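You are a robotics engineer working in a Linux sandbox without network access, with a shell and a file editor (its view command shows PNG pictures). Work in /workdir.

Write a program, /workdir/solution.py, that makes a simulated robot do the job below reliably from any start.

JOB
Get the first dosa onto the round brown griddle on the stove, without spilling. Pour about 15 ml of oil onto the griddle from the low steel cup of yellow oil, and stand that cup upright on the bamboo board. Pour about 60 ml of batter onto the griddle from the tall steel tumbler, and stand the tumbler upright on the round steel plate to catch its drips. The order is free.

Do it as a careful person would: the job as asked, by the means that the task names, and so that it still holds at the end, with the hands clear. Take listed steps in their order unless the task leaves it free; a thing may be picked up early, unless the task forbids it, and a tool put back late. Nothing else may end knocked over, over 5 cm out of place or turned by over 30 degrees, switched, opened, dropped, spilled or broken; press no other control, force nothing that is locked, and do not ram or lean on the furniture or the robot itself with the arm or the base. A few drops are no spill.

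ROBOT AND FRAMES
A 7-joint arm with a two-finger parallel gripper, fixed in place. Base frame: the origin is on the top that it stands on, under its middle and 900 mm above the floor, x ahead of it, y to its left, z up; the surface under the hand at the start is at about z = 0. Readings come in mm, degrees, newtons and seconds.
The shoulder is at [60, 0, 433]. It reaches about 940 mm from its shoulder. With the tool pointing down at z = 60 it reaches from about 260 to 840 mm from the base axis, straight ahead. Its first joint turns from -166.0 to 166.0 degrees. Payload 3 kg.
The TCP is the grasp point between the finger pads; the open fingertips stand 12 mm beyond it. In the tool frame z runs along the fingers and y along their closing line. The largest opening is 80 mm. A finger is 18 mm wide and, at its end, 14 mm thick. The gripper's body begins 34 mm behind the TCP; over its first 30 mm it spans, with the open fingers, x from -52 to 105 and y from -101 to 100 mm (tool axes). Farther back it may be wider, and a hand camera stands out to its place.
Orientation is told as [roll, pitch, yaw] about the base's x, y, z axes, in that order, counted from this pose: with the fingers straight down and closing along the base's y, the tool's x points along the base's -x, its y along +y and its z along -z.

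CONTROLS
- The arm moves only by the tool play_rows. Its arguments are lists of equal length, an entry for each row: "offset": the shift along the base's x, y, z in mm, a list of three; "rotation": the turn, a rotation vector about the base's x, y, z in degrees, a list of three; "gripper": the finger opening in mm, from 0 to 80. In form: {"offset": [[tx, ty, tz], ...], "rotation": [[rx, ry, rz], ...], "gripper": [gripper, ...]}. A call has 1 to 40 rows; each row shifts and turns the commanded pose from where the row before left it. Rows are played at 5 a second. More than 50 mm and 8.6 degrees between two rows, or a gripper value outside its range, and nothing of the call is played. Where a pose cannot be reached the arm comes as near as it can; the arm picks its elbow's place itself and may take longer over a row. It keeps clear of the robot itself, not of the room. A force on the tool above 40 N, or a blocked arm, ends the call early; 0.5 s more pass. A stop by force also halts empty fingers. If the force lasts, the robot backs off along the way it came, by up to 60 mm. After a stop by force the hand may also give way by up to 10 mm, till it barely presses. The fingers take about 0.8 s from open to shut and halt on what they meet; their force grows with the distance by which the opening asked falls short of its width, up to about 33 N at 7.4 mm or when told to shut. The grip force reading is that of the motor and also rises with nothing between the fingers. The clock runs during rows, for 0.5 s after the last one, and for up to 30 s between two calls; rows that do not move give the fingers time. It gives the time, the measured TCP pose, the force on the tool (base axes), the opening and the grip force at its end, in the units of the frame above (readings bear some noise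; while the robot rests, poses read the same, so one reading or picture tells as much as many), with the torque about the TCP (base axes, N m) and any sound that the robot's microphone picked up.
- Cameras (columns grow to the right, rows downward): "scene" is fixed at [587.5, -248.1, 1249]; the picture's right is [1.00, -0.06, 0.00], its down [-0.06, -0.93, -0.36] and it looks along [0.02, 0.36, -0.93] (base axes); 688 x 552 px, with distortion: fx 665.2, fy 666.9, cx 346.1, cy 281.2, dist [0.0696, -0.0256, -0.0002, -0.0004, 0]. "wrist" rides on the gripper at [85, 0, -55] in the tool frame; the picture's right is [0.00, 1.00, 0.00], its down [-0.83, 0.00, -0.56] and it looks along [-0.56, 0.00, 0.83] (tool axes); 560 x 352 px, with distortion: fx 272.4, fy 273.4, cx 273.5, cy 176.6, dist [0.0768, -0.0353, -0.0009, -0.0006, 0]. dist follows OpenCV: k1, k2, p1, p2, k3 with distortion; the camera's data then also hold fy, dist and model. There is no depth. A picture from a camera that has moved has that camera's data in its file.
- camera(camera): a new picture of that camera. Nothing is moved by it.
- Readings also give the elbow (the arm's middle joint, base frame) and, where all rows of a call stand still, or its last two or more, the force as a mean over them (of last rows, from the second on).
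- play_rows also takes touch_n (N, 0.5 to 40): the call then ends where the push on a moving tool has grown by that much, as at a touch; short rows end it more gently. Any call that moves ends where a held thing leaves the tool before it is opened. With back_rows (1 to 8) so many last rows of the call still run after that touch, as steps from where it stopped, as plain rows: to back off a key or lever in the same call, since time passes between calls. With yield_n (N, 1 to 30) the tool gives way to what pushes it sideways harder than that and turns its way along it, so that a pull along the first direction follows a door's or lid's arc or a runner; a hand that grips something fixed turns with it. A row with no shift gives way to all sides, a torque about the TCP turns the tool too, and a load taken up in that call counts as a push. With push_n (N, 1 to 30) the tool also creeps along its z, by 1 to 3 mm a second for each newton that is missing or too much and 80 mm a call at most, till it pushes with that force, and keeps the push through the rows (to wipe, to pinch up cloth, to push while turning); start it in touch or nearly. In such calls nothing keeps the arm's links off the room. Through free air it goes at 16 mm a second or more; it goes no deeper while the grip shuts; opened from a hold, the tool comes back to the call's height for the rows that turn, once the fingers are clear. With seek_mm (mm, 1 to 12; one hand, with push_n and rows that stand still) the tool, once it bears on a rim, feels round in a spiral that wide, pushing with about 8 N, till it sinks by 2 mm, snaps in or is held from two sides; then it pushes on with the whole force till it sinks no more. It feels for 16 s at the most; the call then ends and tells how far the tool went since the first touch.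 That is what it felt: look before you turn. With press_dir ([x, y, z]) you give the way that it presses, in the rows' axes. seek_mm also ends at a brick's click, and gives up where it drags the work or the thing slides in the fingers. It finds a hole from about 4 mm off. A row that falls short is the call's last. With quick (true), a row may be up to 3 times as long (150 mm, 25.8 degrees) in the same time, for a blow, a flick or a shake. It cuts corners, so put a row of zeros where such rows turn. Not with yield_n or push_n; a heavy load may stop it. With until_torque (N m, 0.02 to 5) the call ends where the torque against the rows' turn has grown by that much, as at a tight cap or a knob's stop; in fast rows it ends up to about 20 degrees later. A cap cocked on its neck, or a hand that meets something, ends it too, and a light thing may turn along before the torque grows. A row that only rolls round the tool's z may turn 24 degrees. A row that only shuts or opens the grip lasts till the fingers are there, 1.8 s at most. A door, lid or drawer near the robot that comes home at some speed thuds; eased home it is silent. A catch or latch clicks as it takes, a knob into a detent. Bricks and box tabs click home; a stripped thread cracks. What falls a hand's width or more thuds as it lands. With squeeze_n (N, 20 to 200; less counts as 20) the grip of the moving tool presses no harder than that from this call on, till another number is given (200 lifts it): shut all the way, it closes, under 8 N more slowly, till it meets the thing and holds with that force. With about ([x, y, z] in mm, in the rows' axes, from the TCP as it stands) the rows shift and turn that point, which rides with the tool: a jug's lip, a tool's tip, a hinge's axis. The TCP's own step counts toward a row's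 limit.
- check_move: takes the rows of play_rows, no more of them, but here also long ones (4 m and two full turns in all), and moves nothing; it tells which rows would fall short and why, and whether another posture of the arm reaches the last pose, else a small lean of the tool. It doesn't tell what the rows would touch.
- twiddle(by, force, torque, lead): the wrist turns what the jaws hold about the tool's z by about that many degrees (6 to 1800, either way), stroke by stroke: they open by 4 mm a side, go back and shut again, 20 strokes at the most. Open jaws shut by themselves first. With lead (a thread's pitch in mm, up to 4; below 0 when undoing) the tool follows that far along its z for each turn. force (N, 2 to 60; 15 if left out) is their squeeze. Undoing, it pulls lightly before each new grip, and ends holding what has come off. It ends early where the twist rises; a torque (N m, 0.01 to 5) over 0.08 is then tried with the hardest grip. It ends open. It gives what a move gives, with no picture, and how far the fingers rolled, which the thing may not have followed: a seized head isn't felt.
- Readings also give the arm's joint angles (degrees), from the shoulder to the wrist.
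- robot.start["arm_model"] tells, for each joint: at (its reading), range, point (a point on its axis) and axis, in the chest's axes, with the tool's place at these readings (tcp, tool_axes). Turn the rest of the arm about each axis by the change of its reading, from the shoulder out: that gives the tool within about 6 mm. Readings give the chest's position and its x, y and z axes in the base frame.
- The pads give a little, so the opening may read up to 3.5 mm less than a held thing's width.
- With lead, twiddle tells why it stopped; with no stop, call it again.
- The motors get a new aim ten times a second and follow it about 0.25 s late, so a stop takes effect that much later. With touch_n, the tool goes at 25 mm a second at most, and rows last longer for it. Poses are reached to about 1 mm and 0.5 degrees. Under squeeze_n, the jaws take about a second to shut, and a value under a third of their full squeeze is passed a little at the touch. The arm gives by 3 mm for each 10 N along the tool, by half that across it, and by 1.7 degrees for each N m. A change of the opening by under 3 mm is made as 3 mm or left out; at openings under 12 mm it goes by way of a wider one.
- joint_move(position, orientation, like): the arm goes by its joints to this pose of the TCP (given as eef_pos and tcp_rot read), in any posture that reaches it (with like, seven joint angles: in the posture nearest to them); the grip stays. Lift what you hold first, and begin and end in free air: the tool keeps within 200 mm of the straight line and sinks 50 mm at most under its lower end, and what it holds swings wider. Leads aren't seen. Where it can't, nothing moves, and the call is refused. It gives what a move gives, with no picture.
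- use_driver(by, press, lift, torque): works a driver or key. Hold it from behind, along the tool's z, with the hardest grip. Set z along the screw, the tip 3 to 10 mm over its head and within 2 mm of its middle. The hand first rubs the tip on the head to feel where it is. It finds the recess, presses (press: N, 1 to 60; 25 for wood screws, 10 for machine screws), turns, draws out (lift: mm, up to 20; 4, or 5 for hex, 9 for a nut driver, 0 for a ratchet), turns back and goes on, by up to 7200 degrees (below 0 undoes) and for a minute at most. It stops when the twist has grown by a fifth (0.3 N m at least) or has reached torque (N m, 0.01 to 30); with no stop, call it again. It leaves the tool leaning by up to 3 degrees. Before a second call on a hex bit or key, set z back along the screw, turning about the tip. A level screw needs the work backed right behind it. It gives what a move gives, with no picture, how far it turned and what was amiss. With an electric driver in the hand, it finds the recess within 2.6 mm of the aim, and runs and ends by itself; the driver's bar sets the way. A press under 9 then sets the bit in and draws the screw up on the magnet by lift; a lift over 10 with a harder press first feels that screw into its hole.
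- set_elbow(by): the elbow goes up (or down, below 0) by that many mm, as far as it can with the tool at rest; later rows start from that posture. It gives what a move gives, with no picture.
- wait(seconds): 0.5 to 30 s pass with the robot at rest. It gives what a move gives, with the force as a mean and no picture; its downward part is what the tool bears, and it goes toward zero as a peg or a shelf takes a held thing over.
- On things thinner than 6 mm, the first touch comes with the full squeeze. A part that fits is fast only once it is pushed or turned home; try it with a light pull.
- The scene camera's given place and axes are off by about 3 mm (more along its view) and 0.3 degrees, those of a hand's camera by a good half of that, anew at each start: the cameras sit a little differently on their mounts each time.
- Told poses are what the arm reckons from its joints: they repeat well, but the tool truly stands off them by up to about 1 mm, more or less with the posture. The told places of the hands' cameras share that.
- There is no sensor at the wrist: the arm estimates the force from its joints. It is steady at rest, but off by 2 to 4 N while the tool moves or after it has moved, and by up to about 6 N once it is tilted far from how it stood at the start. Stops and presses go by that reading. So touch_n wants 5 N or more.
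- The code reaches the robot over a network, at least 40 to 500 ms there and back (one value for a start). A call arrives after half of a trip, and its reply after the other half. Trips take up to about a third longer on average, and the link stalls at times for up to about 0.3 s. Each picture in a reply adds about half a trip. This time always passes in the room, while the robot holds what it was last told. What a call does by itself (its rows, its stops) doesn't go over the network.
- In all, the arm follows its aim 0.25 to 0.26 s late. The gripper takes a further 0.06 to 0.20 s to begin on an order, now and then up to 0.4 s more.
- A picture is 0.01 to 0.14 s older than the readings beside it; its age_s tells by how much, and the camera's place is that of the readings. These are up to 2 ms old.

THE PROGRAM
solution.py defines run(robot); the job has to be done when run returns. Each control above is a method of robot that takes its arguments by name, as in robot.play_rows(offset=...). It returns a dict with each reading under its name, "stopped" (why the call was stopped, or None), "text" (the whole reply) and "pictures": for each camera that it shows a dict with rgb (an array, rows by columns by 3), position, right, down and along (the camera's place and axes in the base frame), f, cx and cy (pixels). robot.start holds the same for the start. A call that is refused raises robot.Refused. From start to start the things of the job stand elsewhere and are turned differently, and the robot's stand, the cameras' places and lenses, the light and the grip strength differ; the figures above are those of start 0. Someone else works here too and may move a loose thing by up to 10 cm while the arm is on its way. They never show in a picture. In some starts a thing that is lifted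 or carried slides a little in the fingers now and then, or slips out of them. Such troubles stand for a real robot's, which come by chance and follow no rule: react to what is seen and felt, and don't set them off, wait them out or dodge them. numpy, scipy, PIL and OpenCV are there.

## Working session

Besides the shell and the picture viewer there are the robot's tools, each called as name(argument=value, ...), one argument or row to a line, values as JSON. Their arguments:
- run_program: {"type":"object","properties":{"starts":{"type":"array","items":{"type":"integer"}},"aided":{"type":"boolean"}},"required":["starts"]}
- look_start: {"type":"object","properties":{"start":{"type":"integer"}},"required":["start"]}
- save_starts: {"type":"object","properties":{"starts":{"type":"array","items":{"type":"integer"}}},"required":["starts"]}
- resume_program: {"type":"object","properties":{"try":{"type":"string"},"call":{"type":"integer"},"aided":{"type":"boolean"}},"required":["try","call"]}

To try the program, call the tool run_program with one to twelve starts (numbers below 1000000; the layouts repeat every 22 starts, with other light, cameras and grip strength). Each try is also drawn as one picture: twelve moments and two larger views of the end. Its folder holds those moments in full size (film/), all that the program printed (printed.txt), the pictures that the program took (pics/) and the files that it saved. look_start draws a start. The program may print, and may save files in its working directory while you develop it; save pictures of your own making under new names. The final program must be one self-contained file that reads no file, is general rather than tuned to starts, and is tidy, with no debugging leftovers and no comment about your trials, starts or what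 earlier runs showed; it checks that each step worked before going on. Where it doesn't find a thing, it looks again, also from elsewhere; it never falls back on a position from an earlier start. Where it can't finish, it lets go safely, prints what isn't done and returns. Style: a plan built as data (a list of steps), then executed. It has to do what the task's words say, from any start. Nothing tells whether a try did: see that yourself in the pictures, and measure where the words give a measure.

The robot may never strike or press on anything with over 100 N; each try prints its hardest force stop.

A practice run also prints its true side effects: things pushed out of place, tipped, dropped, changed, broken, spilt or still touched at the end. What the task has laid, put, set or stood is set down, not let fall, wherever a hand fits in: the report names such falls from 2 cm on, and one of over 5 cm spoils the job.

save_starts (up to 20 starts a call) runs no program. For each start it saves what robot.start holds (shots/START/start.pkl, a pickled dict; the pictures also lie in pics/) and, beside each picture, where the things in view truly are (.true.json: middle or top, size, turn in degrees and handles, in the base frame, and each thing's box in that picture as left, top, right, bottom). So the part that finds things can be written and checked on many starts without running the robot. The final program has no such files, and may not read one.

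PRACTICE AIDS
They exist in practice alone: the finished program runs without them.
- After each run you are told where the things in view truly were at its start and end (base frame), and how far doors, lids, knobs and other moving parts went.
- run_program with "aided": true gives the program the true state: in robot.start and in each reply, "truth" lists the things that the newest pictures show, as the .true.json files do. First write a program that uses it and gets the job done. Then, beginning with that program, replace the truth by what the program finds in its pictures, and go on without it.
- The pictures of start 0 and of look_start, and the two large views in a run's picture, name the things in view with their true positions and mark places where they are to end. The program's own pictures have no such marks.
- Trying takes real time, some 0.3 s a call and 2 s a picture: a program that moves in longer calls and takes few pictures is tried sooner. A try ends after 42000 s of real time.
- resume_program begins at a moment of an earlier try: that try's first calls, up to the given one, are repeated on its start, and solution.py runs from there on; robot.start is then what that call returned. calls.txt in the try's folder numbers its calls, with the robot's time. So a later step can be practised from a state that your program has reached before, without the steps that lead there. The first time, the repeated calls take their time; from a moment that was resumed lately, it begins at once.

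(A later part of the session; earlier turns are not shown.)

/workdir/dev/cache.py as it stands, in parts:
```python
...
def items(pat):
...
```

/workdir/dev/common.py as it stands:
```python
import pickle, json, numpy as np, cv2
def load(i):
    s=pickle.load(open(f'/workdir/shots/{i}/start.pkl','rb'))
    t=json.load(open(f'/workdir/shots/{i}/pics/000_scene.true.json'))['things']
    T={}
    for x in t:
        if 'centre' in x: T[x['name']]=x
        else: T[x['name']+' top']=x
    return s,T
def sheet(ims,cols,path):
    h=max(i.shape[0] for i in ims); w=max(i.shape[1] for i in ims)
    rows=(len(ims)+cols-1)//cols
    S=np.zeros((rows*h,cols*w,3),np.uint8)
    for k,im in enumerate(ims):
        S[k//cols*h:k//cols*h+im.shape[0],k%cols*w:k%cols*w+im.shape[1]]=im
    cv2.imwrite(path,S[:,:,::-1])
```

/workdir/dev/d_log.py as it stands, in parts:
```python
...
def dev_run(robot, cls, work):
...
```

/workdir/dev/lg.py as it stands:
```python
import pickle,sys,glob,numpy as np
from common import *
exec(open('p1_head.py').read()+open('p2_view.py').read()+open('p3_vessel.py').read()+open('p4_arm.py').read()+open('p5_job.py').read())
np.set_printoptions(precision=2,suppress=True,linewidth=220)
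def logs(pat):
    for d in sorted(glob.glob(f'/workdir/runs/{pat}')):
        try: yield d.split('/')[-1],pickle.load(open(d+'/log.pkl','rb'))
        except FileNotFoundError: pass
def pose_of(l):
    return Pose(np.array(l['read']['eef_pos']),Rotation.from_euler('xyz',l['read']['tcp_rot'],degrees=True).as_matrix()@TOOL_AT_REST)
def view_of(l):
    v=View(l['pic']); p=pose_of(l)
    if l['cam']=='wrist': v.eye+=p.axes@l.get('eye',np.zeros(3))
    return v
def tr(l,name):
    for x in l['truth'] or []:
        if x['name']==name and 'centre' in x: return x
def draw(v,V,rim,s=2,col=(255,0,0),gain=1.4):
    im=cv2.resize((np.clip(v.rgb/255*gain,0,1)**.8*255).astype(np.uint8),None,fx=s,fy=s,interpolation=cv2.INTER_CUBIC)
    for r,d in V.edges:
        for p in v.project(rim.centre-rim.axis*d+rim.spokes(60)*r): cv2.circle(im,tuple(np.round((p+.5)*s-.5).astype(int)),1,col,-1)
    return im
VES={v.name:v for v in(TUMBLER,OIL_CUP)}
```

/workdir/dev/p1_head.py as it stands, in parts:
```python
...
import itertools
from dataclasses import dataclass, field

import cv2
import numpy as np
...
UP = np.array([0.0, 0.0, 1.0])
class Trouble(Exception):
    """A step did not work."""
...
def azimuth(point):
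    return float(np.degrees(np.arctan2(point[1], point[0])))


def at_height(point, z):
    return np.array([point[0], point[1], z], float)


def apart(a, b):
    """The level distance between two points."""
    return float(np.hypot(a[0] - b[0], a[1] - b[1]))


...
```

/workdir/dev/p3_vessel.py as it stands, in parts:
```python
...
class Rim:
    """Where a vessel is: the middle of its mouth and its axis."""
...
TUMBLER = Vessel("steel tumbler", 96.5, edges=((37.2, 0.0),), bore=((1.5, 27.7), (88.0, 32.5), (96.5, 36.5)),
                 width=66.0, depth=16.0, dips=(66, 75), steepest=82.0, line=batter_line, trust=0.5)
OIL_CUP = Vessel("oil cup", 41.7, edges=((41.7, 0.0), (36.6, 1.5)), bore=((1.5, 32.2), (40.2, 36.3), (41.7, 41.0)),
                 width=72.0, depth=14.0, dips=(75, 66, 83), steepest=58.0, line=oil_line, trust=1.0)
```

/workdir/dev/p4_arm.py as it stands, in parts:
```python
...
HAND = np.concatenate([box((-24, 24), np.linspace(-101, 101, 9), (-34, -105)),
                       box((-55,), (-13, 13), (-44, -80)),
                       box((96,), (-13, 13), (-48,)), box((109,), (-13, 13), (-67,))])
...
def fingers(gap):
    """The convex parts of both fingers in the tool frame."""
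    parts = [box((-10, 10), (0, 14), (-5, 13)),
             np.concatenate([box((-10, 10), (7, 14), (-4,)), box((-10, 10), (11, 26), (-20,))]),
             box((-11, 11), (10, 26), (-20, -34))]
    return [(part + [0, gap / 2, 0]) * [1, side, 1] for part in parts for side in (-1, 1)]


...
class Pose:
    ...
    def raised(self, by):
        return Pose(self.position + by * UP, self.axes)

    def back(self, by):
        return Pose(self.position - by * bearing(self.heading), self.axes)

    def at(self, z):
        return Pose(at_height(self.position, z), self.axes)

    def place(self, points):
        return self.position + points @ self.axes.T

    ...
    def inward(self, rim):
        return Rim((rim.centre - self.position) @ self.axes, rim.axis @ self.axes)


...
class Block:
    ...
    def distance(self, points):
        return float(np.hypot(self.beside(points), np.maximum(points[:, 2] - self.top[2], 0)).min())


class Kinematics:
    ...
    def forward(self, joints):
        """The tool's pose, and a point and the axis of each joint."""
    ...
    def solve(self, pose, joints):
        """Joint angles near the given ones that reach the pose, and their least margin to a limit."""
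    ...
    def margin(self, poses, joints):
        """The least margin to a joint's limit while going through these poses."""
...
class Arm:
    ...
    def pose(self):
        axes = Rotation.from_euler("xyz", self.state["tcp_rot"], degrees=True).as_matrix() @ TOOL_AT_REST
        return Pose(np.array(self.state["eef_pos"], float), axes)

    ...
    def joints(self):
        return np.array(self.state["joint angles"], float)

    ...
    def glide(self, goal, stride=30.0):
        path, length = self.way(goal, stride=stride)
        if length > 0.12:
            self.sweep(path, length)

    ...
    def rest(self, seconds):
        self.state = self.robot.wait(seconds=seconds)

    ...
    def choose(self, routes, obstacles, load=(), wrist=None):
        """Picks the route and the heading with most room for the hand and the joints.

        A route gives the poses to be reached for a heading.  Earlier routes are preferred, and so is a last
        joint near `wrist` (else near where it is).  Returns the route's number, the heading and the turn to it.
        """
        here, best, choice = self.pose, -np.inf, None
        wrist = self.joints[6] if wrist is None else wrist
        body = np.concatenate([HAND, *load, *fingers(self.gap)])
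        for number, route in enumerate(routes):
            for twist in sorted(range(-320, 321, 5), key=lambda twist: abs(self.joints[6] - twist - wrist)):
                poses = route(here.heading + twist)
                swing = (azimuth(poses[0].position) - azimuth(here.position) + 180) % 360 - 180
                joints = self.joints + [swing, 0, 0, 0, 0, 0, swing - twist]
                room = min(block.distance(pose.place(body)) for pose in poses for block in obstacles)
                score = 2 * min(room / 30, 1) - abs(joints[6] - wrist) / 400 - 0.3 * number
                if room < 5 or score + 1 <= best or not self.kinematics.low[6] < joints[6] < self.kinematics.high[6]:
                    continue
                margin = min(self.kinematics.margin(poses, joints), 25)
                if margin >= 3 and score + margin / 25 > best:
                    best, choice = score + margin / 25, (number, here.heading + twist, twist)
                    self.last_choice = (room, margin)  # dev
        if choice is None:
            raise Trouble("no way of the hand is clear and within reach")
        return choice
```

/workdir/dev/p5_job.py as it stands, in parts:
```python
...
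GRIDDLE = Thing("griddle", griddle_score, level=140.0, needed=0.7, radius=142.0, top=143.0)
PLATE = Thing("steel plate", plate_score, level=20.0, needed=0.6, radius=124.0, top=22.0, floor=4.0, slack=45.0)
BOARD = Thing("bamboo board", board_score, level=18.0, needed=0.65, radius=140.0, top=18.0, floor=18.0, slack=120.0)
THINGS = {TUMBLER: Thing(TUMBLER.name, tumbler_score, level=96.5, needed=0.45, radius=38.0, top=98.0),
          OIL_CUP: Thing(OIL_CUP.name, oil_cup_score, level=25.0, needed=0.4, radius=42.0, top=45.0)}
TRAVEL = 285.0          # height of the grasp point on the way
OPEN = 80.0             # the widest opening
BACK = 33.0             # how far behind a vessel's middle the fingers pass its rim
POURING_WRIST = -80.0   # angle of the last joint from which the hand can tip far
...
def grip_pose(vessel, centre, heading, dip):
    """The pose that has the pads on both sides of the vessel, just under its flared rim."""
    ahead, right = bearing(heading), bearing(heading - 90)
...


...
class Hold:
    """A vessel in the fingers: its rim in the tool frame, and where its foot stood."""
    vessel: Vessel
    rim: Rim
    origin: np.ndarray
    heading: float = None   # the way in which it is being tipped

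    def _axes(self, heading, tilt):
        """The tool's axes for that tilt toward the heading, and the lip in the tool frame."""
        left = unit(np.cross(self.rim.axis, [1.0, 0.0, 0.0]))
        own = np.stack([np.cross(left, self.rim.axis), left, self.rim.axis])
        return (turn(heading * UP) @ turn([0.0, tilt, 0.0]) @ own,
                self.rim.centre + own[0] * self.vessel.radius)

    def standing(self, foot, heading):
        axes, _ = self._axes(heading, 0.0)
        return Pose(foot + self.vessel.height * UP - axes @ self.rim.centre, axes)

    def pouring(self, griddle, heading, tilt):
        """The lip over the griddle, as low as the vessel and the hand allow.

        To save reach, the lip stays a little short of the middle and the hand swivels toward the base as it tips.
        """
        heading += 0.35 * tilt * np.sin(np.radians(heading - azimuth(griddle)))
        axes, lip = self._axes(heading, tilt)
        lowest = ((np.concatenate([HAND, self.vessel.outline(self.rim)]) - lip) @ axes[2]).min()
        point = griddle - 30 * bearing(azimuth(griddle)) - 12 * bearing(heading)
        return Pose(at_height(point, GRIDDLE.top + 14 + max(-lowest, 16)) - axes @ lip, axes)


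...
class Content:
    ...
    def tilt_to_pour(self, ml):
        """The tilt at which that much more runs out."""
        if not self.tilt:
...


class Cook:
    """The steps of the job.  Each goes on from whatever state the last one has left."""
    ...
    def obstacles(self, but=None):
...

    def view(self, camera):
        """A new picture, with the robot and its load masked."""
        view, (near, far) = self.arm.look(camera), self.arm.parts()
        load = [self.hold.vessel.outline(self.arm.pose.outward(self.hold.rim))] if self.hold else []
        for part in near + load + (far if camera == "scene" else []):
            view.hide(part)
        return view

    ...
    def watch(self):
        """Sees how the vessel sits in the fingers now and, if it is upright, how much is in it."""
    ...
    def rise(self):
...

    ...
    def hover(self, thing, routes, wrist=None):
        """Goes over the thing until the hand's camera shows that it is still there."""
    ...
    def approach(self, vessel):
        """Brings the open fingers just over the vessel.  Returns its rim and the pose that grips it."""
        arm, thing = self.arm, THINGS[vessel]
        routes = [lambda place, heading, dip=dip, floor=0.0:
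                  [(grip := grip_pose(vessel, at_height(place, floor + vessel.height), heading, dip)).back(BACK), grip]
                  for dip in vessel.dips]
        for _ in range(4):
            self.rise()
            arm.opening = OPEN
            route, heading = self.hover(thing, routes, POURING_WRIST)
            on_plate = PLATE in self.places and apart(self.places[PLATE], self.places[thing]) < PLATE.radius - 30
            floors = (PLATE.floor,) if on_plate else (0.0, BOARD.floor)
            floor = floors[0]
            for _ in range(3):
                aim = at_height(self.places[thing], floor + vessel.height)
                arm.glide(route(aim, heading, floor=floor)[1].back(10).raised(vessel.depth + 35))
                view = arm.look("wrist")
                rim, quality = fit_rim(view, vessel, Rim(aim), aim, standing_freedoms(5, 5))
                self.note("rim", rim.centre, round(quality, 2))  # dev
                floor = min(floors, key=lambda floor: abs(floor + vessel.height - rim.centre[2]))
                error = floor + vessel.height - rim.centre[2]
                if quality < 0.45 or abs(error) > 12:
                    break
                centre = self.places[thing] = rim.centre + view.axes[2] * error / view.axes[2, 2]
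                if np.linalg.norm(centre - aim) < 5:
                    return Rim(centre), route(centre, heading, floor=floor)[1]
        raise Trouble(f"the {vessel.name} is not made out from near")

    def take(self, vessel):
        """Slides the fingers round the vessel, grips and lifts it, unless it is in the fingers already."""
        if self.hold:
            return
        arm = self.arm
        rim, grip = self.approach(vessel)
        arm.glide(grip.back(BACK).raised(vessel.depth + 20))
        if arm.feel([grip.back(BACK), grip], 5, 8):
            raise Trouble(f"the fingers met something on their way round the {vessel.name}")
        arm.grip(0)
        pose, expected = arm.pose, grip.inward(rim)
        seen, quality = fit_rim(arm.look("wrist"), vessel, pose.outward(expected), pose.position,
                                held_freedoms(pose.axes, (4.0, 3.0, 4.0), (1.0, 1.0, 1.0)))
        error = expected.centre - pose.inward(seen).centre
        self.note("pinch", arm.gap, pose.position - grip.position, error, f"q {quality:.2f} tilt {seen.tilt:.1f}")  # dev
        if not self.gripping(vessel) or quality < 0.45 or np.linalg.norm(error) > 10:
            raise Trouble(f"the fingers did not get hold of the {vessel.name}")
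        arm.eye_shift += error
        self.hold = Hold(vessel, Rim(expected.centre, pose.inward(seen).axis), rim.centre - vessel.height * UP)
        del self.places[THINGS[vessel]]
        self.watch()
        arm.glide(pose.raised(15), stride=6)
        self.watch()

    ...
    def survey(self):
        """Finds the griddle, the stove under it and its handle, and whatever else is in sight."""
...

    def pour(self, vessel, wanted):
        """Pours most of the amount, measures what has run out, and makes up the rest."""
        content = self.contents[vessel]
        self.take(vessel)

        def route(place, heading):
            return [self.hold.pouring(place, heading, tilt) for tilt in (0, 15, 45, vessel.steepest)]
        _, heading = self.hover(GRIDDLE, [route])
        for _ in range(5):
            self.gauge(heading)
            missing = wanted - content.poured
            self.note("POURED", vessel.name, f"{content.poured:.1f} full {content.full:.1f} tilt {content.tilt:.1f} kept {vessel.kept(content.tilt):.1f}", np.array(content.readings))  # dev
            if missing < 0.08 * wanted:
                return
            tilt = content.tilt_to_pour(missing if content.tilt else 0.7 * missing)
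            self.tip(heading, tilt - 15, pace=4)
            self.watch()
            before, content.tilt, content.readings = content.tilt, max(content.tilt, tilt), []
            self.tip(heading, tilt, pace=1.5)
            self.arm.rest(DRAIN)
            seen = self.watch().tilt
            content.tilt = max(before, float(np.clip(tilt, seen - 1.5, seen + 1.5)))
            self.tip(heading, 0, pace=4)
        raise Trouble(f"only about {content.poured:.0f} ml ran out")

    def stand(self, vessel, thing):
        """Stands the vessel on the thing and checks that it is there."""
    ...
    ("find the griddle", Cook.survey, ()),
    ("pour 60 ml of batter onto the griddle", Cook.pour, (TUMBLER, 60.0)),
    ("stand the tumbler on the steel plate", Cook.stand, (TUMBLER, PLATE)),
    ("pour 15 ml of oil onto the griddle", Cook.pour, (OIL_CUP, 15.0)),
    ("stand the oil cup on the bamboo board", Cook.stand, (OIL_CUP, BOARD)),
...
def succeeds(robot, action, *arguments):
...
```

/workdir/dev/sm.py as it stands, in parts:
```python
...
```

```bash
cd /workdir/dev; grep -c " go " ../runs/018*/notes.txt | tr '\n' ' '; grep "spot\| go " ../runs/018_start11/notes.txt | cut -c1-100; python - <<'E'
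def sub(path,old,new):
    s=open(path).read(); assert old in s,(path,old); open(path,'w').write(s.replace(old,new,1))
p='p5_job.py'
sub(p,'''    """A vessel in the fingers: its rim in the tool frame, and where its foot stood."""
    vessel: Vessel
    rim: Rim
    origin: np.ndarray
    heading: float = None   # the way in which it is being tipped

''','''    """A vessel in the fingers."""
    vessel: Vessel
    rim: Rim                # in the tool frame, as last seen
    taken: Rim              # the same, when it was taken
    origin: np.ndarray      # where its foot stood
    heading: float = None   # the way in which it is being tipped

    @property
    def slid(self):
        return (np.linalg.norm(self.rim.centre - self.taken.centre) > 8
                or self.rim.axis @ self.taken.axis < np.cos(np.radians(10)))

''')
sub(p,'''        self.hold = Hold(vessel, Rim(expected.centre, pose.inward(seen).axis), rim.centre - vessel.height * UP)
''','''        taken = Rim(expected.centre, pose.inward(seen).axis)
        self.hold = Hold(vessel, taken, taken, rim.centre - vessel.height * UP)
''')
sub(p,'''    def pour(self, vessel, wanted):
        """Pours most of the amount, measures what has run out, and makes up the rest."""
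''','''    def pour(self, vessel, wanted, rest):
        """Pours most of the amount, measures what has run out, and makes up the rest.

        A vessel that has slid in the fingers is not tipped but stood on `rest`, to be taken anew.
        """
''')
sub(p,'''            tilt = content.tilt_to_pour(''','''            if self.hold.slid:
                self.stand(vessel, rest)
                raise Trouble(f"the {vessel.name} slid in the fingers")
            tilt = content.tilt_to_pour(''')
sub(p,'(TUMBLER, 60.0)','(TUMBLER, 60.0, PLATE)')
sub(p,'(OIL_CUP, 15.0)','(OIL_CUP, 15.0, BOARD)')
E
cat > d5.py <<'E'
def work(c):
    c.survey(); arm = c.arm
    for v, t in ((TUMBLER, PLATE), (OIL_CUP, BOARD)):
        for n in range(3):
            try:
                c.stand(v, t)
                c.take(v)
                def route(place, heading): return [c.hold.pouring(place, heading, t) for t in (0, 15, 45, v.steepest)]
                _, h = c.hover(GRIDDLE, [route]); c.watch()
                c.stand(v, t); break
            except Trouble as e: print(e); succeeds(c.spy, c.recover)
        else: return
def run(robot): dev_run(robot, Cook, work)
E
./mk.sh p1_head.py p2_view.py p3_vessel.py p4_arm.py p5_job.py d_log.py d5.py
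```

```text
../runs/018_start1/notes.txt:6 ../runs/018_start10/notes.txt:6 ../runs/018_start11/notes.txt:7 ../runs/018_start12/notes.txt:6 ../runs/018_start14/notes.txt:6 ../runs/018_start3/notes.txt:6 ../runs/018_start4/notes.txt:6 ../runs/018_start5/notes.txt:6 ../runs/018_start6/notes.txt:6 ../runs/018_start7/notes.txt:6 ../runs/018_start8/notes.txt:6 ../runs/018_start9/notes.txt:6 [1 p0 t0] spot griddle 1.22 [798. 342. 140.]
[1 p0 t0] spot steel plate 1.11 [381.  -3.  20.]
[1 p0 t0] spot bamboo board 0.76 [420. 318.  18.]
[1 p0 t0] spot steel tumbler 1.09 [ 639. -111.   96.]
[1 p0 t0] spot oil cup 0.99 [816.  12.  25.]
[1 p0 t0] go 0 255 75 [82.38 25.  ]
[3 p1 t6] spot steel tumbler 1.04 [ 641. -117.   96.]
[14 p6 t25] go 0 305 50 [60.   24.55]
[16 p7 t32] spot griddle 1.1 [800. 334. 140.]
[26 p12 t54] go 0 -165 -110 [116.28  22.12]
[28 p13 t61] spot steel plate 0.93 [383.  -9.  20.]
[31 p15 t65] spot steel plate 0.72 [383.  -5.  20.]
[40 p18 t81] spot steel plate 1.14 [383.  -9.  20.]
[40 p18 t81] go 0 290 95 [43.52 25.  ]
[42 p19 t88] spot oil cup 0.99 [818.   6.  25.]
[53 p24 t107] go 0 -56 15 [60.   24.56]
[55 p25 t113] spot griddle 1.04 [802. 334. 140.]
[65 p30 t133] go 0 -46 10 [139.07  25.  ]
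[67 p31 t138] spot bamboo board 0.95 [362. 312.  18.]
[68 p32 t138] go 0 -41 5 [138.36  25.  ]
[70 p33 t141] spot bamboo board 0.97 [358. 310.  18.]
[73 p35 t146] spot bamboo board 0.7 [314. 288.  18.]
[82 p38 t162] spot bamboo board 0.96 [338. 302.  18.]
```

run_program(
  starts=[15,16,17,18,19,20],
  aided=true,
)

```text
start 15: the program ran to its end; ended at 165 s after 92 calls; force stops 0; side effects: none; picture: runs/019_start15/film.png
truly, at the start (base frame, mm): oil cup middle [798.0, 2.0, 22.0], turned -129.0 degrees; tawa griddle middle [874.0, 277.0, 154.0], turned -38.0 degrees; bamboo board top [290.0, 280.0, 18.0], turned 0.0 degrees; steel tumbler middle [640.0, 19.0, 49.0], turned -153.0 degrees; steel plate top [400.0, -34.0, 4.0], turned 8.0 degrees; steel plate middle [400.0, -34.0, 11.0], turned 8.0 degrees
truly, at the end (base frame, mm): oil cup middle [377.0, 298.0, 40.0], turned -89.0 degrees; tawa griddle middle [874.0, 277.0, 154.0], turned -38.0 degrees; bamboo board top [290.0, 280.0, 18.0], turned 0.0 degrees; steel tumbler middle [401.0, -35.0, 53.0], turned 112.0 degrees; bamboo board middle [290.0, 280.0, 9.0], turned 0.0 degrees; steel ladle middle [571.0, 268.0, 16.0], turned 88.0 degrees; red check tea towel middle [359.0, 545.0, 3.0], its own corners [[461.0, 469.0, 1.0], [462.0, 475.0, 3.0], [454.0, 473.0, 4.0], [452.0, 471.0, 7.0]], 26% lying open; salt tin lid middle [130.0, 535.0, 56.0], turned 0.0 degrees; money plant middle [578.0, 539.0, 113.0], turned 0.0 degrees; teaspoon middle [205.0, 540.0, 7.0], turned 85.0 degrees; salt tin middle [130.0, 535.0, 25.0], turned 0.0 degrees; glass saucer middle [585.0, 542.0, 8.0], turned 0.0 degrees
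truly, parts that move: left stove knob turns from 0 (shut) to 165 (open) degrees: 0 at the start, 0 to 0 on the way, 0 at the end; top right drawer unit drawer slides from 0 (shut) to 475 (open) mm: 0 at the start, 0 to 0 on the way, 0 at the end; right stove knob turns from 0 (shut) to 165 (open) degrees: 0 at the start, 0 to 0 on the way, 0 at the end; dial turns from 0 (shut) to 355 (open) degrees: 0 at the start, 0 to 0 on the way, 0 at the end
no way of the hand is clear and within reach
no way of the hand is clear and within reach
no way of the hand is clear and within reach

start 16: the program ran to its end; ended at 185 s after 94 calls; force stops 0; side effects: none; picture: runs/019_start16/film.png
truly, at the start (base frame, mm): oil cup middle [801.0, 2.0, 22.0], turned -22.0 degrees; tawa griddle middle [874.0, 277.0, 154.0], turned -38.0 degrees; bamboo board top [290.0, 280.0, 18.0], turned 0.0 degrees; steel tumbler middle [605.0, 47.0, 49.0], turned -125.0 degrees; steel plate top [313.0, -48.0, 4.0], turned -95.0 degrees; steel plate middle [313.0, -48.0, 11.0], turned -95.0 degrees
truly, at the end (base frame, mm): oil cup middle [372.0, 291.0, 40.0], turned 13.0 degrees; tawa griddle middle [874.0, 277.0, 154.0], turned -38.0 degrees; bamboo board top [290.0, 280.0, 18.0], turned 0.0 degrees; steel tumbler middle [316.0, -48.0, 53.0], turned 143.0 degrees; bamboo board middle [290.0, 280.0, 9.0], turned 0.0 degrees; steel ladle middle [571.0, 268.0, 16.0], turned 88.0 degrees; red check tea towel middle [359.0, 545.0, 3.0], its own corners [[461.0, 469.0, 1.0], [462.0, 475.0, 3.0], [454.0, 473.0, 4.0], [452.0, 471.0, 7.0]], 26% lying open; salt tin lid middle [130.0, 535.0, 56.0], turned 0.0 degrees; money plant middle [578.0, 539.0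, 113.0], turned 0.0 degrees; teaspoon middle [205.0, 540.0, 7.0], turned 85.0 degrees; salt tin middle [130.0, 535.0, 25.0], turned 0.0 degrees; glass saucer middle [585.0, 542.0, 8.0], turned 0.0 degrees
truly, parts that move: left stove knob turns from 0 (shut) to 165 (open) degrees: 0 at the start, 0 to 0 on the way, 0 at the end; right stove knob turns from 0 (shut) to 165 (open) degrees: 0 at the start, 0 to 0 on the way, 0 at the end; dial turns from 0 (shut) to 355 (open) degrees: 0 at the start, 0 to 0 on the way, 0 at the end
no way of the hand is clear and within reach
no way of the hand is clear and within reach
no way of the hand is clear and within reach

start 17: the program ran to its end; ended at 113 s after 67 calls; force stops 0; side effects: none; picture: runs/019_start17/film.png
truly, at the start (base frame, mm): oil cup middle [647.0, -561.0, 22.0], turned 175.0 degrees; tawa griddle middle [814.0, -422.0, 154.0], turned -83.0 degrees; bamboo board top [403.0, -7.0, 18.0], turned -45.0 degrees; steel tumbler middle [342.0, -371.0, 49.0], turned -7.0 degrees; steel plate top [161.0, -224.0, 4.0], turned 49.0 degrees
truly, at the end (base frame, mm): oil cup middle [647.0, -561.0, 22.0], turned 175.0 degrees; tawa griddle middle [814.0, -422.0, 154.0], turned -83.0 degrees; bamboo board top [403.0, -7.0, 18.0], turned -45.0 degrees; steel tumbler middle [162.0, -226.0, 53.0], turned -114.0 degrees; steel plate top [161.0, -224.0, 4.0], turned 49.0 degrees; steel plate middle [161.0, -224.0, 11.0], turned 49.0 degrees; bamboo board middle [403.0, -7.0, 9.0], turned -45.0 degrees
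truly, parts that move: left stove knob turns from 0 (shut) to 165 (open) degrees: 0 at the start, 0 to 0 on the way, 0 at the end; top right drawer unit drawer slides from 0 (shut) to 475 (open) mm: 0 at the start, 0 to 0 on the way, 0 at the end
no way of the hand is clear and within reach
no way of the hand is clear and within reach
no way of the hand is clear and within reach

start 18: the program ran to its end; ended at 173 s after 92 calls; force stops 0; side effects: none; picture: runs/019_start18/film.png
truly, at the start (base frame, mm): oil cup middle [883.0, -3.0, 22.0], turned -156.0 degrees; tawa griddle middle [874.0, 277.0, 154.0], turned -38.0 degrees; bamboo board top [290.0, 280.0, 18.0], turned 0.0 degrees; steel tumbler middle [630.0, -7.0, 49.0], turned -156.0 degrees; steel plate top [380.0, -10.0, 4.0], turned 0.0 degrees
truly, at the end (base frame, mm): oil cup middle [373.0, 301.0, 40.0], turned 179.0 degrees; tawa griddle middle [874.0, 277.0, 154.0], turned -38.0 degrees; bamboo board top [290.0, 280.0, 18.0], turned 0.0 degrees; steel tumbler middle [380.0, -9.0, 53.0], turned 117.0 degrees; bamboo board middle [290.0, 280.0, 9.0], turned 0.0 degrees; steel ladle middle [571.0, 268.0, 16.0], turned 88.0 degrees; red check tea towel middle [359.0, 545.0, 3.0], its own corners [[461.0, 469.0, 1.0], [462.0, 475.0, 3.0], [454.0, 473.0, 4.0], [452.0, 471.0, 7.0]], 26% lying open; salt tin lid middle [130.0, 535.0, 56.0], turned 0.0 degrees; teaspoon middle [205.0, 540.0, 7.0], turned 85.0 degrees; money plant middle [578.0, 539.0, 113.0], turned 0.0 degrees; salt tin middle [130.0, 535.0, 25.0], turned 0.0 degrees; glass saucer middle [585.0, 542.0, 8.0], turned 0.0 degrees; steel plate middle [380.0, -10.0, 11.0], turned 0.0 degrees
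truly, parts that move: left stove knob turns from 0 (shut) to 165 (open) degrees: 0 at the start, 0 to 0 on the way, 0 at the end; top right drawer unit drawer slides from 0 (shut) to 475 (open) mm: 0 at the start, 0 to 0 on the way, 0 at the end; right stove knob turns from 0 (shut) to 165 (open) degrees: 0 at the start, 0 to 0 on the way, 0 at the end; dial turns from 0 (shut) to 355 (open) degrees: 0 at the start, 0 to 0 on the way, 0 at the end
no way of the hand is clear and within reach
no way of the hand is clear and within reach
no way of the hand is clear and within reach

start 19: the program ran to its end; ended at 163 s after 92 calls; force stops 0; side effects: none; picture: runs/019_start19/film.png
truly, at the start (base frame, mm): oil cup middle [780.0, 50.0, 22.0], turned -159.0 degrees; tawa griddle middle [874.0, 277.0, 154.0], turned -38.0 degrees; bamboo board top [290.0, 280.0, 18.0], turned 0.0 degrees; steel tumbler middle [604.0, 8.0, 49.0], turned 141.0 degrees; steel plate top [380.0, -10.0, 4.0], turned 0.0 degrees
truly, at the end (base frame, mm): oil cup middle [382.0, 291.0, 40.0], turned -124.0 degrees; tawa griddle middle [874.0, 277.0, 154.0], turned -38.0 degrees; bamboo board top [290.0, 280.0, 18.0], turned 0.0 degrees; steel tumbler middle [381.0, -8.0, 53.0], turned 42.0 degrees; steel plate top [380.0, -10.0, 4.0], turned 0.0 degrees; bamboo board middle [290.0, 280.0, 9.0], turned 0.0 degrees; steel ladle middle [571.0, 268.0, 16.0], turned 88.0 degrees; steel plate middle [380.0, -10.0, 11.0], turned 0.0 degrees; red check tea towel middle [359.0, 545.0, 3.0], its own corners [[461.0, 469.0, 1.0], [462.0, 475.0, 3.0], [454.0, 473.0, 4.0], [452.0, 471.0, 7.0]], 26% lying open; money plant middle [578.0, 539.0, 113.0],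 turned 0.0 degrees; glass saucer middle [585.0, 542.0, 8.0], turned 0.0 degrees; pan support middle [800.0, 335.0, 109.0], turned 0.0 degrees; salt tin lid middle [130.0, 535.0, 56.0], turned 0.0 degrees
truly, parts that move: left stove knob turns from 0 (shut) to 165 (open) degrees: 0 at the start, 0 to 0 on the way, 0 at the end; right stove knob turns from 0 (shut) to 165 (open) degrees: 0 at the start, 0 to 0 on the way, 0 at the end; dial turns from 0 (shut) to 355 (open) degrees: 0 at the start, 0 to 0 on the way, 0 at the end
no way of the hand is clear and within reach
no way of the hand is clear and within reach
no way of the hand is clear and within reach

start 20: the program ran to its end; ended at 161 s after 92 calls; force stops 0; side effects: none; picture: runs/019_start20/film.png
truly, at the start (base frame, mm): oil cup middle [839.0, -67.0, 22.0], turned -119.0 degrees; tawa griddle middle [874.0, 277.0, 154.0], turned -38.0 degrees; bamboo board top [290.0, 280.0, 18.0], turned 0.0 degrees; steel tumbler middle [628.0, -17.0, 49.0], turned 33.0 degrees; steel plate top [385.0, -59.0, 4.0], turned -177.0 degrees
truly, at the end (base frame, mm): oil cup middle [377.0, 299.0, 40.0], turned -129.0 degrees; tawa griddle middle [874.0, 277.0, 154.0], turned -38.0 degrees; bamboo board top [290.0, 280.0, 18.0], turned 0.0 degrees; steel tumbler middle [391.0, -58.0, 53.0], turned -68.0 degrees; bamboo board middle [290.0, 280.0, 9.0], turned 0.0 degrees; steel ladle middle [571.0, 268.0, 16.0], turned 88.0 degrees; red check tea towel middle [359.0, 545.0, 3.0], its own corners [[461.0, 469.0, 1.0], [462.0, 475.0, 3.0], [454.0, 473.0, 4.0], [452.0, 471.0, 7.0]], 26% lying open; salt tin lid middle [130.0, 535.0, 56.0], turned 0.0 degrees; money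 plant middle [578.0, 539.0, 113.0], turned 0.0 degrees; teaspoon middle [205.0, 540.0, 7.0], turned 85.0 degrees; salt tin middle [130.0, 535.0, 25.0], turned 0.0 degrees; glass saucer middle [585.0, 542.0, 8.0], turned 0.0 degrees
truly, parts that move: left stove knob turns from 0 (shut) to 165 (open) degrees: 0 at the start, 0 to 0 on the way, 0 at the end; right stove knob turns from 0 (shut) to 165 (open) degrees: 0 at the start, 0 to 0 on the way, 0 at the end; dial turns from 0 (shut) to 355 (open) degrees: 0 at the start, 0 to 0 on the way, 0 at the end
no way of the hand is clear and within reach
no way of the hand is clear and within reach
no way of the hand is clear and within reach
```

```bash
cd /workdir/dev; python sm.py '019*' | cut -c1-250
```

```text
019_start15: 
  GRIP 66.8 q 0.93 : <66.8 8,-14 a23.2> 1L46.3 1L46.3 1L45.8 1L47.1 1L47.0 dn-1.42 stood [ 0.12 0.55 -3.05] 0.88
  GRIP 67.3 q 0.89 : <67.3 8,-14 a22.2> 2/0L47.6 2/0L47.4 2/0L47.8 1L47.4 <67.3 7,-15 a23.4> 2L46.4 <67.3 8,-13 a23.8> 0L46.2 1L46.6 dn-0.52 stood [-0.28 0.51 -1.69] 0.88
  GRIP 74.0 q 0.80 : <74.0 5,-13 a14.5> 0L15.8 0L15.8 0L16.0 0L15.8 0L16.0 dn-0.34 stood [ 0.42 0.18 -0.45] 0.88
  >> no way of the hand is clear and within reach
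   
  >> no way of the hand is clear and within reach
   
  >> no way of the hand is clear and within reach
   
019_start16: 
  GRIP 66.2 q 0.93 : <66.2 8,-14 a24.0> 1L44.0 0 1L43.8 1L44.2 <65.6 10,-14 a24.2> 0L44.8 dn-1.08 stood [-0.97 1.17 -2.18] 0.81
  GRIP 67.3 q 0.85 : <67.3 8,-14 a22.4> 1L46.2 2/0L46.4 1/0L46.2 0L46.1 1L46.7 0/2L46.4 1L45.2 dn-0.39 stood [ 1.9 0.68 -1.35] 0.81
  GRIP 74.0 q 0.79 : <74.0 5,-13 a14.7> 0L17.6 1L17.6 1L17.8 0L17.7 1L17.6 dn0.49 stood [-0.4 -0.14 0.88] 0.82
  >> no way of the hand is clear and within reach
   
  >> no way of the hand is clear and within reach
   
  >> no way of the hand is clear and within reach
   
019_start17: 
  GRIP 66.2 q 0.87 : <66.2 8,-14 a23.0> 0L37.2 0L36.6 0L37.0 1L37.0 1L36.6 dn0.04 stood [ 0.19 0.65 -2.85] 0.81
  GRIP 67.2 q 0.89 : <67.2 8,-14 a22.3> 1L38.0 1L37.8 1L37.2 1L36.6 1L36.4 0L36.8 0L36.2 dn0.11 stood [ 0.41 0.5 -3.1 ] 0.8
  >> no way of the hand is clear and within reach
   
  >> no way of the hand is clear and within reach
   
  >> no way of the hand is clear and within reach
   
019_start18: 
  GRIP 67.4 q 0.90 : <67.4 8,-14 a23.1> 0L40.2 0L40.0 0L40.6 1L41.4 0L41.0 dn0.75 stood [ 1.66 1.1 -1.63] 0.88
  GRIP 66.0 q 0.84 : <66.0 8,-14 a22.5> 1L41.2 1L41.0 1L41.2 0L40.0 1L40.0 0L39.8 0L39.6 dn-0.07 stood [-1.56 1.6 -2.4 ] 0.87
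  GRIP 74.2 q 0.70 : <74.2 7,-12 a22.1> 1L17.5 1/0L17.6 1L17.7 0L17.6 0L17.4 dn-0.66 stood [ 0.51 0.74 -0.55] 0.88
  >> no way of the hand is clear and within reach
   
  >> no way of the hand is clear and within reach
   
  >> no way of the hand is clear and within reach
   
019_start19: 
  GRIP 66.4 q 0.93 : <66.4 8,-14 a23.5> 0L47.4 0L47.4 0L47.2 1L47.6 0L47.6 dn-0.25 stood [ 0.58 0.45 -1.48] 0.82
  GRIP 66.4 q 0.91 : <66.4 8,-14 a22.5> 1L48.2 2L48.6 2L48.4 1L47.6 1L47.4 0L47.4 1L47.4 dn-0.25 stood [-0.5 1.38 -2. ] 0.84
  GRIP 72.5 q 0.86 : <72.5 5,-13 a14.7> 0L18.6 0L18.6 1L18.9 0L18.9 0L18.7 dn0.32 stood [ 0.19 0.2 -0.16] 0.86
  >> no way of the hand is clear and within reach
   
  >> no way of the hand is clear and within reach
   
  >> no way of the hand is clear and within reach
   
019_start20: 
  GRIP 66.0 q 0.91 : <66.0 8,-14 a23.1> 0L45.8 0L45.8 0L45.8 <66.0 8,-15 a21.8> 1/0L46.8 1L47.4 dn0.3 stood [ 3.38 0.04 -1.68] 0.88
  GRIP 66.7 q 0.85 : <66.7 8,-14 a21.8> 2/0L47.4 2/0L47.2 2/0L47.8 1L45.8 1L45.6 1L47.1 1/2L47.8 dn1.46 stood [ 4.98 1.24 -0.67] 0.86
  GRIP 73.8 q 0.88 : <73.8 5,-13 a14.0> 1L15.8 1/0L15.4 1/0L15.8 0L15.7 0L15.7 dn-0.34 stood [-0.17 1.1 -0.6 ] 0.84
  >> no way of the hand is clear and within reach
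   
  >> no way of the hand is clear and within reach
   
  >> no way of the hand is clear and within reach
   
```

```bash
cd /workdir/dev; head -8 ../runs/019_start17/notes.txt | cut -c1-120; tail -8 ../runs/019_start17/notes.txt | cut -c1-150; cat > k4.py <<'E'
from lg import *
class Fake:
    Refused=RuntimeError
    def __init__(s,i): s.start,s.T=load(i)
    def camera(s,camera): return s.start
def cook_at(i):
    f=Fake(i); c=Cook(f); c.survey(); return c,f
def table(c,vessel,place,heads,dips,floor=0):
    arm=c.arm; obs=c.obstacles(THINGS[vessel]); body=np.concatenate([HAND,*fingers(80)])
    for dip in dips:
        out=[]
        for h in heads:
            g=grip_pose(vessel,at_height(place,floor+vessel.height),h,dip); poses=[g.back(BACK).at(TRAVEL),g.back(BACK),g]
            twist=(h-arm.pose.heading+180)%360-180
            swing=(azimuth(poses[0].position)-azimuth(arm.pose.position)+180)%360-180
            best=0
            for tw in (twist-360,twist,twist+360):
                j=arm.joints+[swing,0,0,0,0,0,swing-tw]
                if arm.kinematics.low[6]<j[6]<arm.kinematics.high[6]: best=max(best,arm.kinematics.margin(poses,j))
            rooms=[min(b.distance(p.place(body)) for p in poses) for b in obs]
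            out.append(f'{h}:{min(rooms):.0f}({np.argmin(rooms)})/{best:.0f}')
        print(dip,' '.join(out))
if __name__=='__main__':
    c,f=cook_at(17)
    print({k.name:v for k,v in c.places.items()}); print(c.stove)
    c.places[THINGS[TUMBLER]]=c.places[PLATE]
    table(c,OIL_CUP,np.array([647.,-561,0]),range(-180,180,15),(83,75,66,58,50))
E
python k4.py
```

```text
[1 p0 t0] spot griddle 1.24 [ 804. -321.  140.]
[1 p0 t0] stove 314.0 275.0
[1 p0 t0] spot steel plate 1.17 [ 162. -219.   20.]
[1 p0 t0] spot bamboo board 1.0 [477. -42.  18.]
[1 p0 t0] spot steel tumbler 1.21 [ 342. -363.   96.]
[1 p0 t0] spot oil cup 1.0 [ 648. -555.   25.]
[1 p0 t0] go 0 220 40 [69.8 25. ]
[3 p1 t5] spot steel tumbler 1.14 [ 342. -369.   96.]
[53 p25 t90] held 67.2 [  8.55   0.01 -14.48] [23.52  0.95] q 0.90 tilt 0.4 level 36.2 ml 89.7 TRUE 1 [-10.   0.  30.]
[55 p25 t95] down True [ 0.42 -0.56  0.11] [-1.5, 1.3, 0.5]
[59 p26 t101] stood [ 0.41  0.5  -3.1 ] 0.8
[61 p27 t105] spot steel plate 1.06 [ 162. -225.   20.]
>> no way of the hand is clear and within reach
>> no way of the hand is clear and within reach
>> no way of the hand is clear and within reach
[67 p27 t113] q min [-29.8 -33.9 -48.3  66.  -34.5  14.8 -89.1] max [  3.7  51.2 -16.6 165.9  28.8  68.8   6.4]
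{'griddle': array([ 804., -321.,  140.]), 'steel plate': array([ 162., -219.,   20.]), 'bamboo board': array([477., -42.,  18.]), 'steel tumbler': array([ 342. , -363. ,   96.5]), 'oil cup': array([ 648., -552.,   25.])}
[Block(top=array([ 922.09, -443.29,   97.  ]), radius=5.0, half=(302, 166), heading=314.0), Block(top=array([ 845.68, -364.16,   80.  ]), radius=5.0, half=(20, 186), heading=314.0), Block(top=array([ 998.5 , -522.42,   80.  ]), radius=5.0, half=(20, 186), heading=314.0), Block(top=array([ 826.22, -575.03,  185.  ]), radius=18.0, half=(70, 0), heading=275.0)]
83 -180:0(1)/0 -165:6(1)/0 -150:0(2)/0 -135:0(2)/0 -120:0(2)/0 -105:4(1)/0 -90:0(1)/0 -75:0(1)/0 -60:0(1)/0 -45:0(2)/0 -30:0(2)/0 -15:7(2)/0 0:25(1)/0 15:15(2)/0 30:7(2)/0 45:7(2)/0 60:7(2)/0 75:13(2)/0 90:23(1)/0 105:11(2)/0 120:0(2)/0 135:0(2)/0 150:0(1)/0 165:0(1)/0
75 -180:0(1)/0 -165:2(1)/0 -150:0(2)/0 -135:0(2)/0 -120:0(2)/0 -105:0(1)/0 -90:0(1)/0 -75:0(1)/4 -60:0(1)/10 -45:0(2)/11 -30:0(2)/6 -15:12(2)/0 0:29(1)/0 15:25(2)/0 30:21(2)/0 45:21(2)/0 60:21(2)/0 75:24(2)/0 90:27(1)/0 105:14(1)/0 120:0(2)/0 135:0(2)/0 150:0(1)/0 165:0(1)/0
66 -180:0(1)/0 -165:0(1)/0 -150:0(1)/0 -135:0(1)/0 -120:0(1)/0 -105:0(1)/0 -90:0(1)/10 -75:0(1)/18 -60:0(1)/19 -45:0(2)/19 -30:0(2)/1 -15:18(2)/0 0:34(1)/0 15:39(2)/0 30:37(2)/0 45:38(2)/0 60:37(2)/0 75:39(2)/0 90:32(1)/0 105:17(1)/0 120:0(2)/0 135:0(2)/0 150:0(1)/0 165:0(1)/0
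58 -180:0(1)/0 -165:0(1)/0 -150:0(1)/0 -135:0(1)/0 -120:0(1)/0 -105:0(1)/0 -90:0(1)/16 -75:0(1)/19 -60:0(1)/19 -45:0(2)/20 -30:0(2)/0 -15:22(1)/0 0:38(1)/0 15:53(2)/0 30:51(2)/0 45:52(2)/0 60:51(2)/0 75:53(2)/0 90:36(1)/0 105:20(1)/0 120:3(2)/0 135:0(2)/0 150:0(1)/0 165:0(1)/0
50 -180:0(1)/0 -165:0(1)/0 -150:0(1)/0 -135:0(1)/0 -120:0(1)/0 -105:0(1)/0 -90:0(1)/17 -75:0(1)/18 -60:0(1)/16 -45:0(2)/16 -30:5(2)/0 -15:25(1)/0 0:42(2)/0 15:53(2)/0 30:66(2)/0 45:67(2)/0 60:66(2)/0 75:54(2)/0 90:40(1)/0 105:23(1)/0 120:9(2)/0 135:0(2)/0 150:0(1)/0 165:0(1)/0
```

View /workdir/shots/17/pics/000_scene.png

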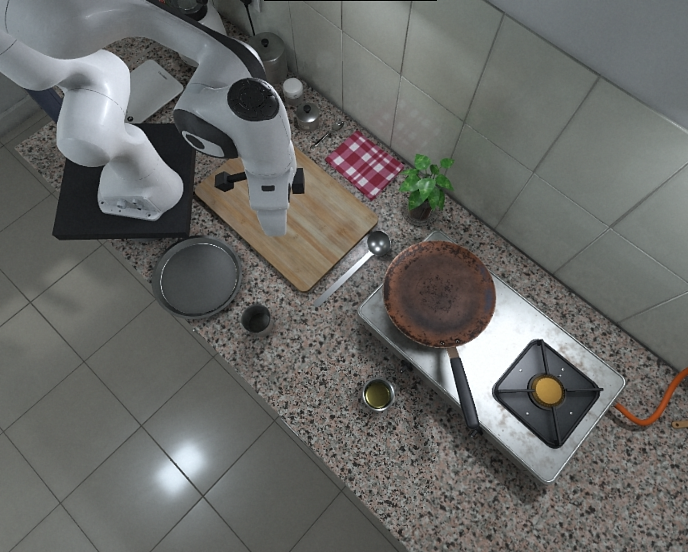

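```bash
cd /workdir/dev; cat > k5.py <<'E'
from k4 import *
c,f=cook_at(17); K=c.arm.kinematics; arm=c.arm
print(K.low,K.high,arm.joints,arm.pose.heading,arm.pose.position)
for dip in (66,55):
  for h in (-30,-15,0,15,30,60):
    g=grip_pose(OIL_CUP,np.array([647.,-561,41.7]),h,dip); poses=[g.back(BACK).at(TRAVEL),g.back(BACK),g]
    twist=(h-arm.pose.heading+180)%360-180
    swing=(azimuth(poses[0].position)-azimuth(arm.pose.position)+180)%360-180
    for tw in (twist-360,twist,twist+360):
        j=arm.joints+[swing,0,0,0,0,0,swing-tw]
        if abs(j[6])>200: continue
        print(dip,h,round(j[6]),end=' ')
        for p in poses:
            j,m=K.solve(p,j); print(np.round(j).astype(int),round(m),round(np.linalg.norm(K.forward(j)[0].position-p.position)),end=' | ')
        print()
E
python k5.py; grep " go " ../runs/017_start13/notes.txt
```

```text
[-164.  -99. -164.   34. -164.  -33. -209.] [164.  99. 164. 174. 164. 179. 119.] [ -4.4 -19.9 -23.7 137.2  -9.   61.3 -22.6] 180.0998254669862 [ 445.5 -220.   436.8]
66 -30 172 [ -3  60 -60  84  74  51 119] 0 0 | [-20  81 -34  66  76  30 119] 0 0 | [-20  91 -46  51  80  38 119] 0 0 | 
66 -30 -188 [ -40   40   -5   89   19   29 -208] 1 0 | [ -49   73    7   72    5   13 -203] 6 0 | [ -50   80    9   57   -2   20 -198] 11 0 | 
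66 -15 157 [-26  46 -27  83  48  42 119] 0 0 | [-36  75 -13  64  53  27 113] 6 0 | [-34  84 -20  50  54  34 119] 0 0 | 
66 0 141 [-37  46 -15  77  39  47 109] 10 0 | [-43  77  -7  58  44  34 102] 17 0 | [-42  85  -7  45  39  39 110] 9 0 | 
66 15 126 [-41  51 -13  67  39  58  96] 23 0 | [-46  83  -5  46  38  46  93] 12 0 | [-49  94   5  34  21  51 103] 0 83 | 
66 30 111 [-44  59 -13  52  37  70  86] 18 0 | [-53  92   7  34  19  59  87] 0 68 | [-53  88  14  34  12  56  90] 0 24 | 
66 60 81 [-53  85  13  34  10 108  73] 0 290 | [-14  99  43  34 123 148 119] 0 702 | [-46  99 -57  34  82  83  66] 0 228 | 
55 -30 172 [-19  44 -29  91  64  25 119] 0 0 | [-34  75  -8  67  77  11 103] 16 0 | [-33  81 -12  57  66  14 118] 1 0 | 
55 -30 -188 [ -54   40   12   96   13   11 -209] 0 0 | [ -58   76   16   76  -10   -3 -198] 11 0 | [ -57   82   18   63  -16    4 -193] 16 0 | 
55 -15 157 [-35  41 -12  89  55  29 108] 11 0 | [-42  74  -2  67  67  18  91] 25 0 | [-40  80  -5  56  61  22 102] 17 0 | 
55 0 141 [-40  44 -12  82  54  42  95] 24 0 | [-45  76  -3  62  61  31  83] 23 0 | [-44  82  -4  51  56  33  92] 17 0 | 
55 15 126 [-43  49 -12  72  52  56  86] 33 0 | [-48  82  -4  49  53  45  79] 15 0 | [-48  89  -2  36  47  47  87] 2 0 | 
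55 30 111 [-47  58 -12  54  49  71  79] 20 0 | [-56  99  14  34  23  65  82] 0 171 | [-54  99  21  34  16  65  85] 0 178 | 
55 60 81 [-55  87  21  34  13 119  75] 0 317 | [-23  99  10  34 114 136 119] 0 584 | [-56  99 -50  34  84  88  69] 0 294 | 
[1 p0 t0] go 0 255 75 [110.43  25.  ]
[14 p6 t27] go 0 305 50 [60.   22.36]
[26 p12 t57] go 0 -179 -125 [145.79  22.17]
[40 p18 t86] go 1 71 -110 [39.47 12.35]
[53 p24 t114] go 0 106 35 [48.72 20.08]
[65 p30 t140] go 0 126 20 [164.16  25.  ]
```

```bash
cd /workdir/dev; python - <<'E'
def sub(path,old,new):
    s=open(path).read(); assert old in s,(path,old); open(path,'w').write(s.replace(old,new,1))
sub('p4_arm.py','''                if room < 5 or score + 1 <= best or not self.kinematics.low[6] < joints[6] < self.kinematics.high[6]:
''','''                if room < 5 or score + 1 <= best or not low - 40 < joints[6] < high + 40:
''')
sub('p4_arm.py','''        wrist = self.joints[6] if wrist is None else wrist
''','''        wrist = self.joints[6] if wrist is None else wrist
        low, high = self.kinematics.low[6], self.kinematics.high[6]
''')
sub('p4_arm.py','range(-320, 321, 5)','range(-360, 361, 5)')
p='p5_job.py'
sub(p,'''        routes = [lambda place, heading, dip=dip, floor=0.0:
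                  [(grip := grip_pose(vessel, at_height(place, floor + vessel.height), heading, dip)).back(BACK), grip]
                  for dip in vessel.dips]
        for _ in range(4):
            self.rise()
            arm.opening = OPEN
            route, heading = self.hover(thing, routes, POURING_WRIST)
            on_plate = PLATE in self.places and apart(self.places[PLATE], self.places[thing]) < PLATE.radius - 30
            floors = (PLATE.floor,) if on_plate else (0.0, BOARD.floor)
            floor = floors[0]
            for _ in range(3):
                aim = at_height(self.places[thing], floor + vessel.height)
                arm.glide(route(aim, heading, floor=floor)[1].back(10).raised(vessel.depth + 35))
''','''
        def way_in(dip, place, heading):
            grip = grip_pose(vessel, at_height(place, self.floors(place)[0] + vessel.height), heading, dip)
            return [grip.back(BACK), grip]
        for _ in range(4):
            self.rise()
            arm.opening = OPEN
            route, heading = self.hover(thing, [partial(way_in, dip) for dip in vessel.dips], POURING_WRIST)
            floors = self.floors(self.places[thing])
            floor = floors[0]
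            for _ in range(3):
                aim = at_height(self.places[thing], floor + vessel.height)
                arm.glide(route(aim, heading)[1].back(10).at(aim[2] + 35))
''')
sub(p,'''                    return Rim(centre), route(centre, heading, floor=floor)[1]
''','''                    return Rim(centre), route(centre, heading)[1].at(centre[2] - vessel.depth)
''')
sub(p,'''    def view(self, camera):''','''    def floors(self, place):
        """The heights at which a vessel may stand there, the likeliest first."""
        on = {thing: thing in self.places and apart(self.places[thing], place) < thing.radius - 30
              for thing in (PLATE, BOARD)}
        return (PLATE.floor,) if on[PLATE] else (BOARD.floor, 0.0) if on[BOARD] else (0.0, BOARD.floor)

    def view(self, camera):''')
sub('p1_head.py','from dataclasses import dataclass, field\n','from dataclasses import dataclass, field\nfrom functools import partial\n')
E
cat > k6.py <<'E'
from k4 import *
from functools import partial
import time
def plan(c,vessel,place):
    def way(dip,h):
        g=grip_pose(vessel,at_height(place,vessel.height),h,dip); return [g.back(BACK).at(TRAVEL),g.back(BACK),g]
    try:
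        t=time.time(); n,h,tw=c.arm.choose([partial(way,d) for d in vessel.dips],c.obstacles(THINGS[vessel]),(),POURING_WRIST)
        return f'd{vessel.dips[n]} h{(h-azimuth(place)+180)%360-180:.0f} room {c.arm.last_choice[0]:.0f} m {c.arm.last_choice[1]:.0f} ({time.time()-t:.1f}s)'
    except Trouble: return 'NONE'
if __name__=='__main__':
  for i in range(22):
    c,f=cook_at(i); a=plan(c,TUMBLER,f.T['steel tumbler']['centre'])
    c.places[THINGS[TUMBLER]]=c.places[PLATE]
    print(i,a,'|',f.T['oil cup']['centre'],plan(c,OIL_CUP,f.T['oil cup']['centre']))
E
python k6.py
```

```text
0 d66 h155 room 31 m 25 (0.3s) | [699.0, -78.0, 22.0] d75 h-94 room 141 m 25 (0.4s)
1 d66 h-97 room 45 m 25 (0.2s) | [852.0, -69.0, 22.0] d75 h-21 room 87 m 21 (0.7s)
2 d66 h-93 room 53 m 25 (0.2s) | [817.0, 25.0, 22.0] d75 h-77 room 27 m 24 (0.3s)
3 d66 h-96 room 49 m 25 (0.2s) | [824.0, -108.0, 22.0] d75 h-48 room 134 m 25 (0.4s)
4 d66 h-89 room 49 m 25 (0.2s) | [800.0, 27.0, 22.0] d75 h-87 room 34 m 25 (0.3s)
5 d66 h-91 room 68 m 25 (0.2s) | [601.0, 54.0, 22.0] d75 h-90 room 34 m 25 (0.3s)
6 d66 h-89 room 73 m 25 (0.2s) | [863.0, 33.0, 22.0] d66 h53 room 60 m 11 (1.2s)
7 d66 h-95 room 58 m 25 (0.2s) | [880.0, 12.0, 22.0] d66 h-1 room 33 m 17 (1.5s)
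8 d66 h126 room 44 m 25 (0.4s) | [890.0, -13.0, 22.0] d66 h-4 room 49 m 11 (1.8s)
9 d66 h-93 room 46 m 25 (0.2s) | [776.0, -26.0, 22.0] d75 h-93 room 79 m 25 (0.3s)Traceback (most recent call last):
  File "/workdir/dev/k6.py", line 14, in <module>
    c.places[THINGS[TUMBLER]]=c.places[PLATE]
                              ~~~~~~~~^^^^^^^
KeyError: Thing(name='steel plate', score=<function plate_score at 0x7f961e423b00>, level=20.0, needed=0.6, radius=124.0, top=22.0, floor=4.0, slack=45.0)
```

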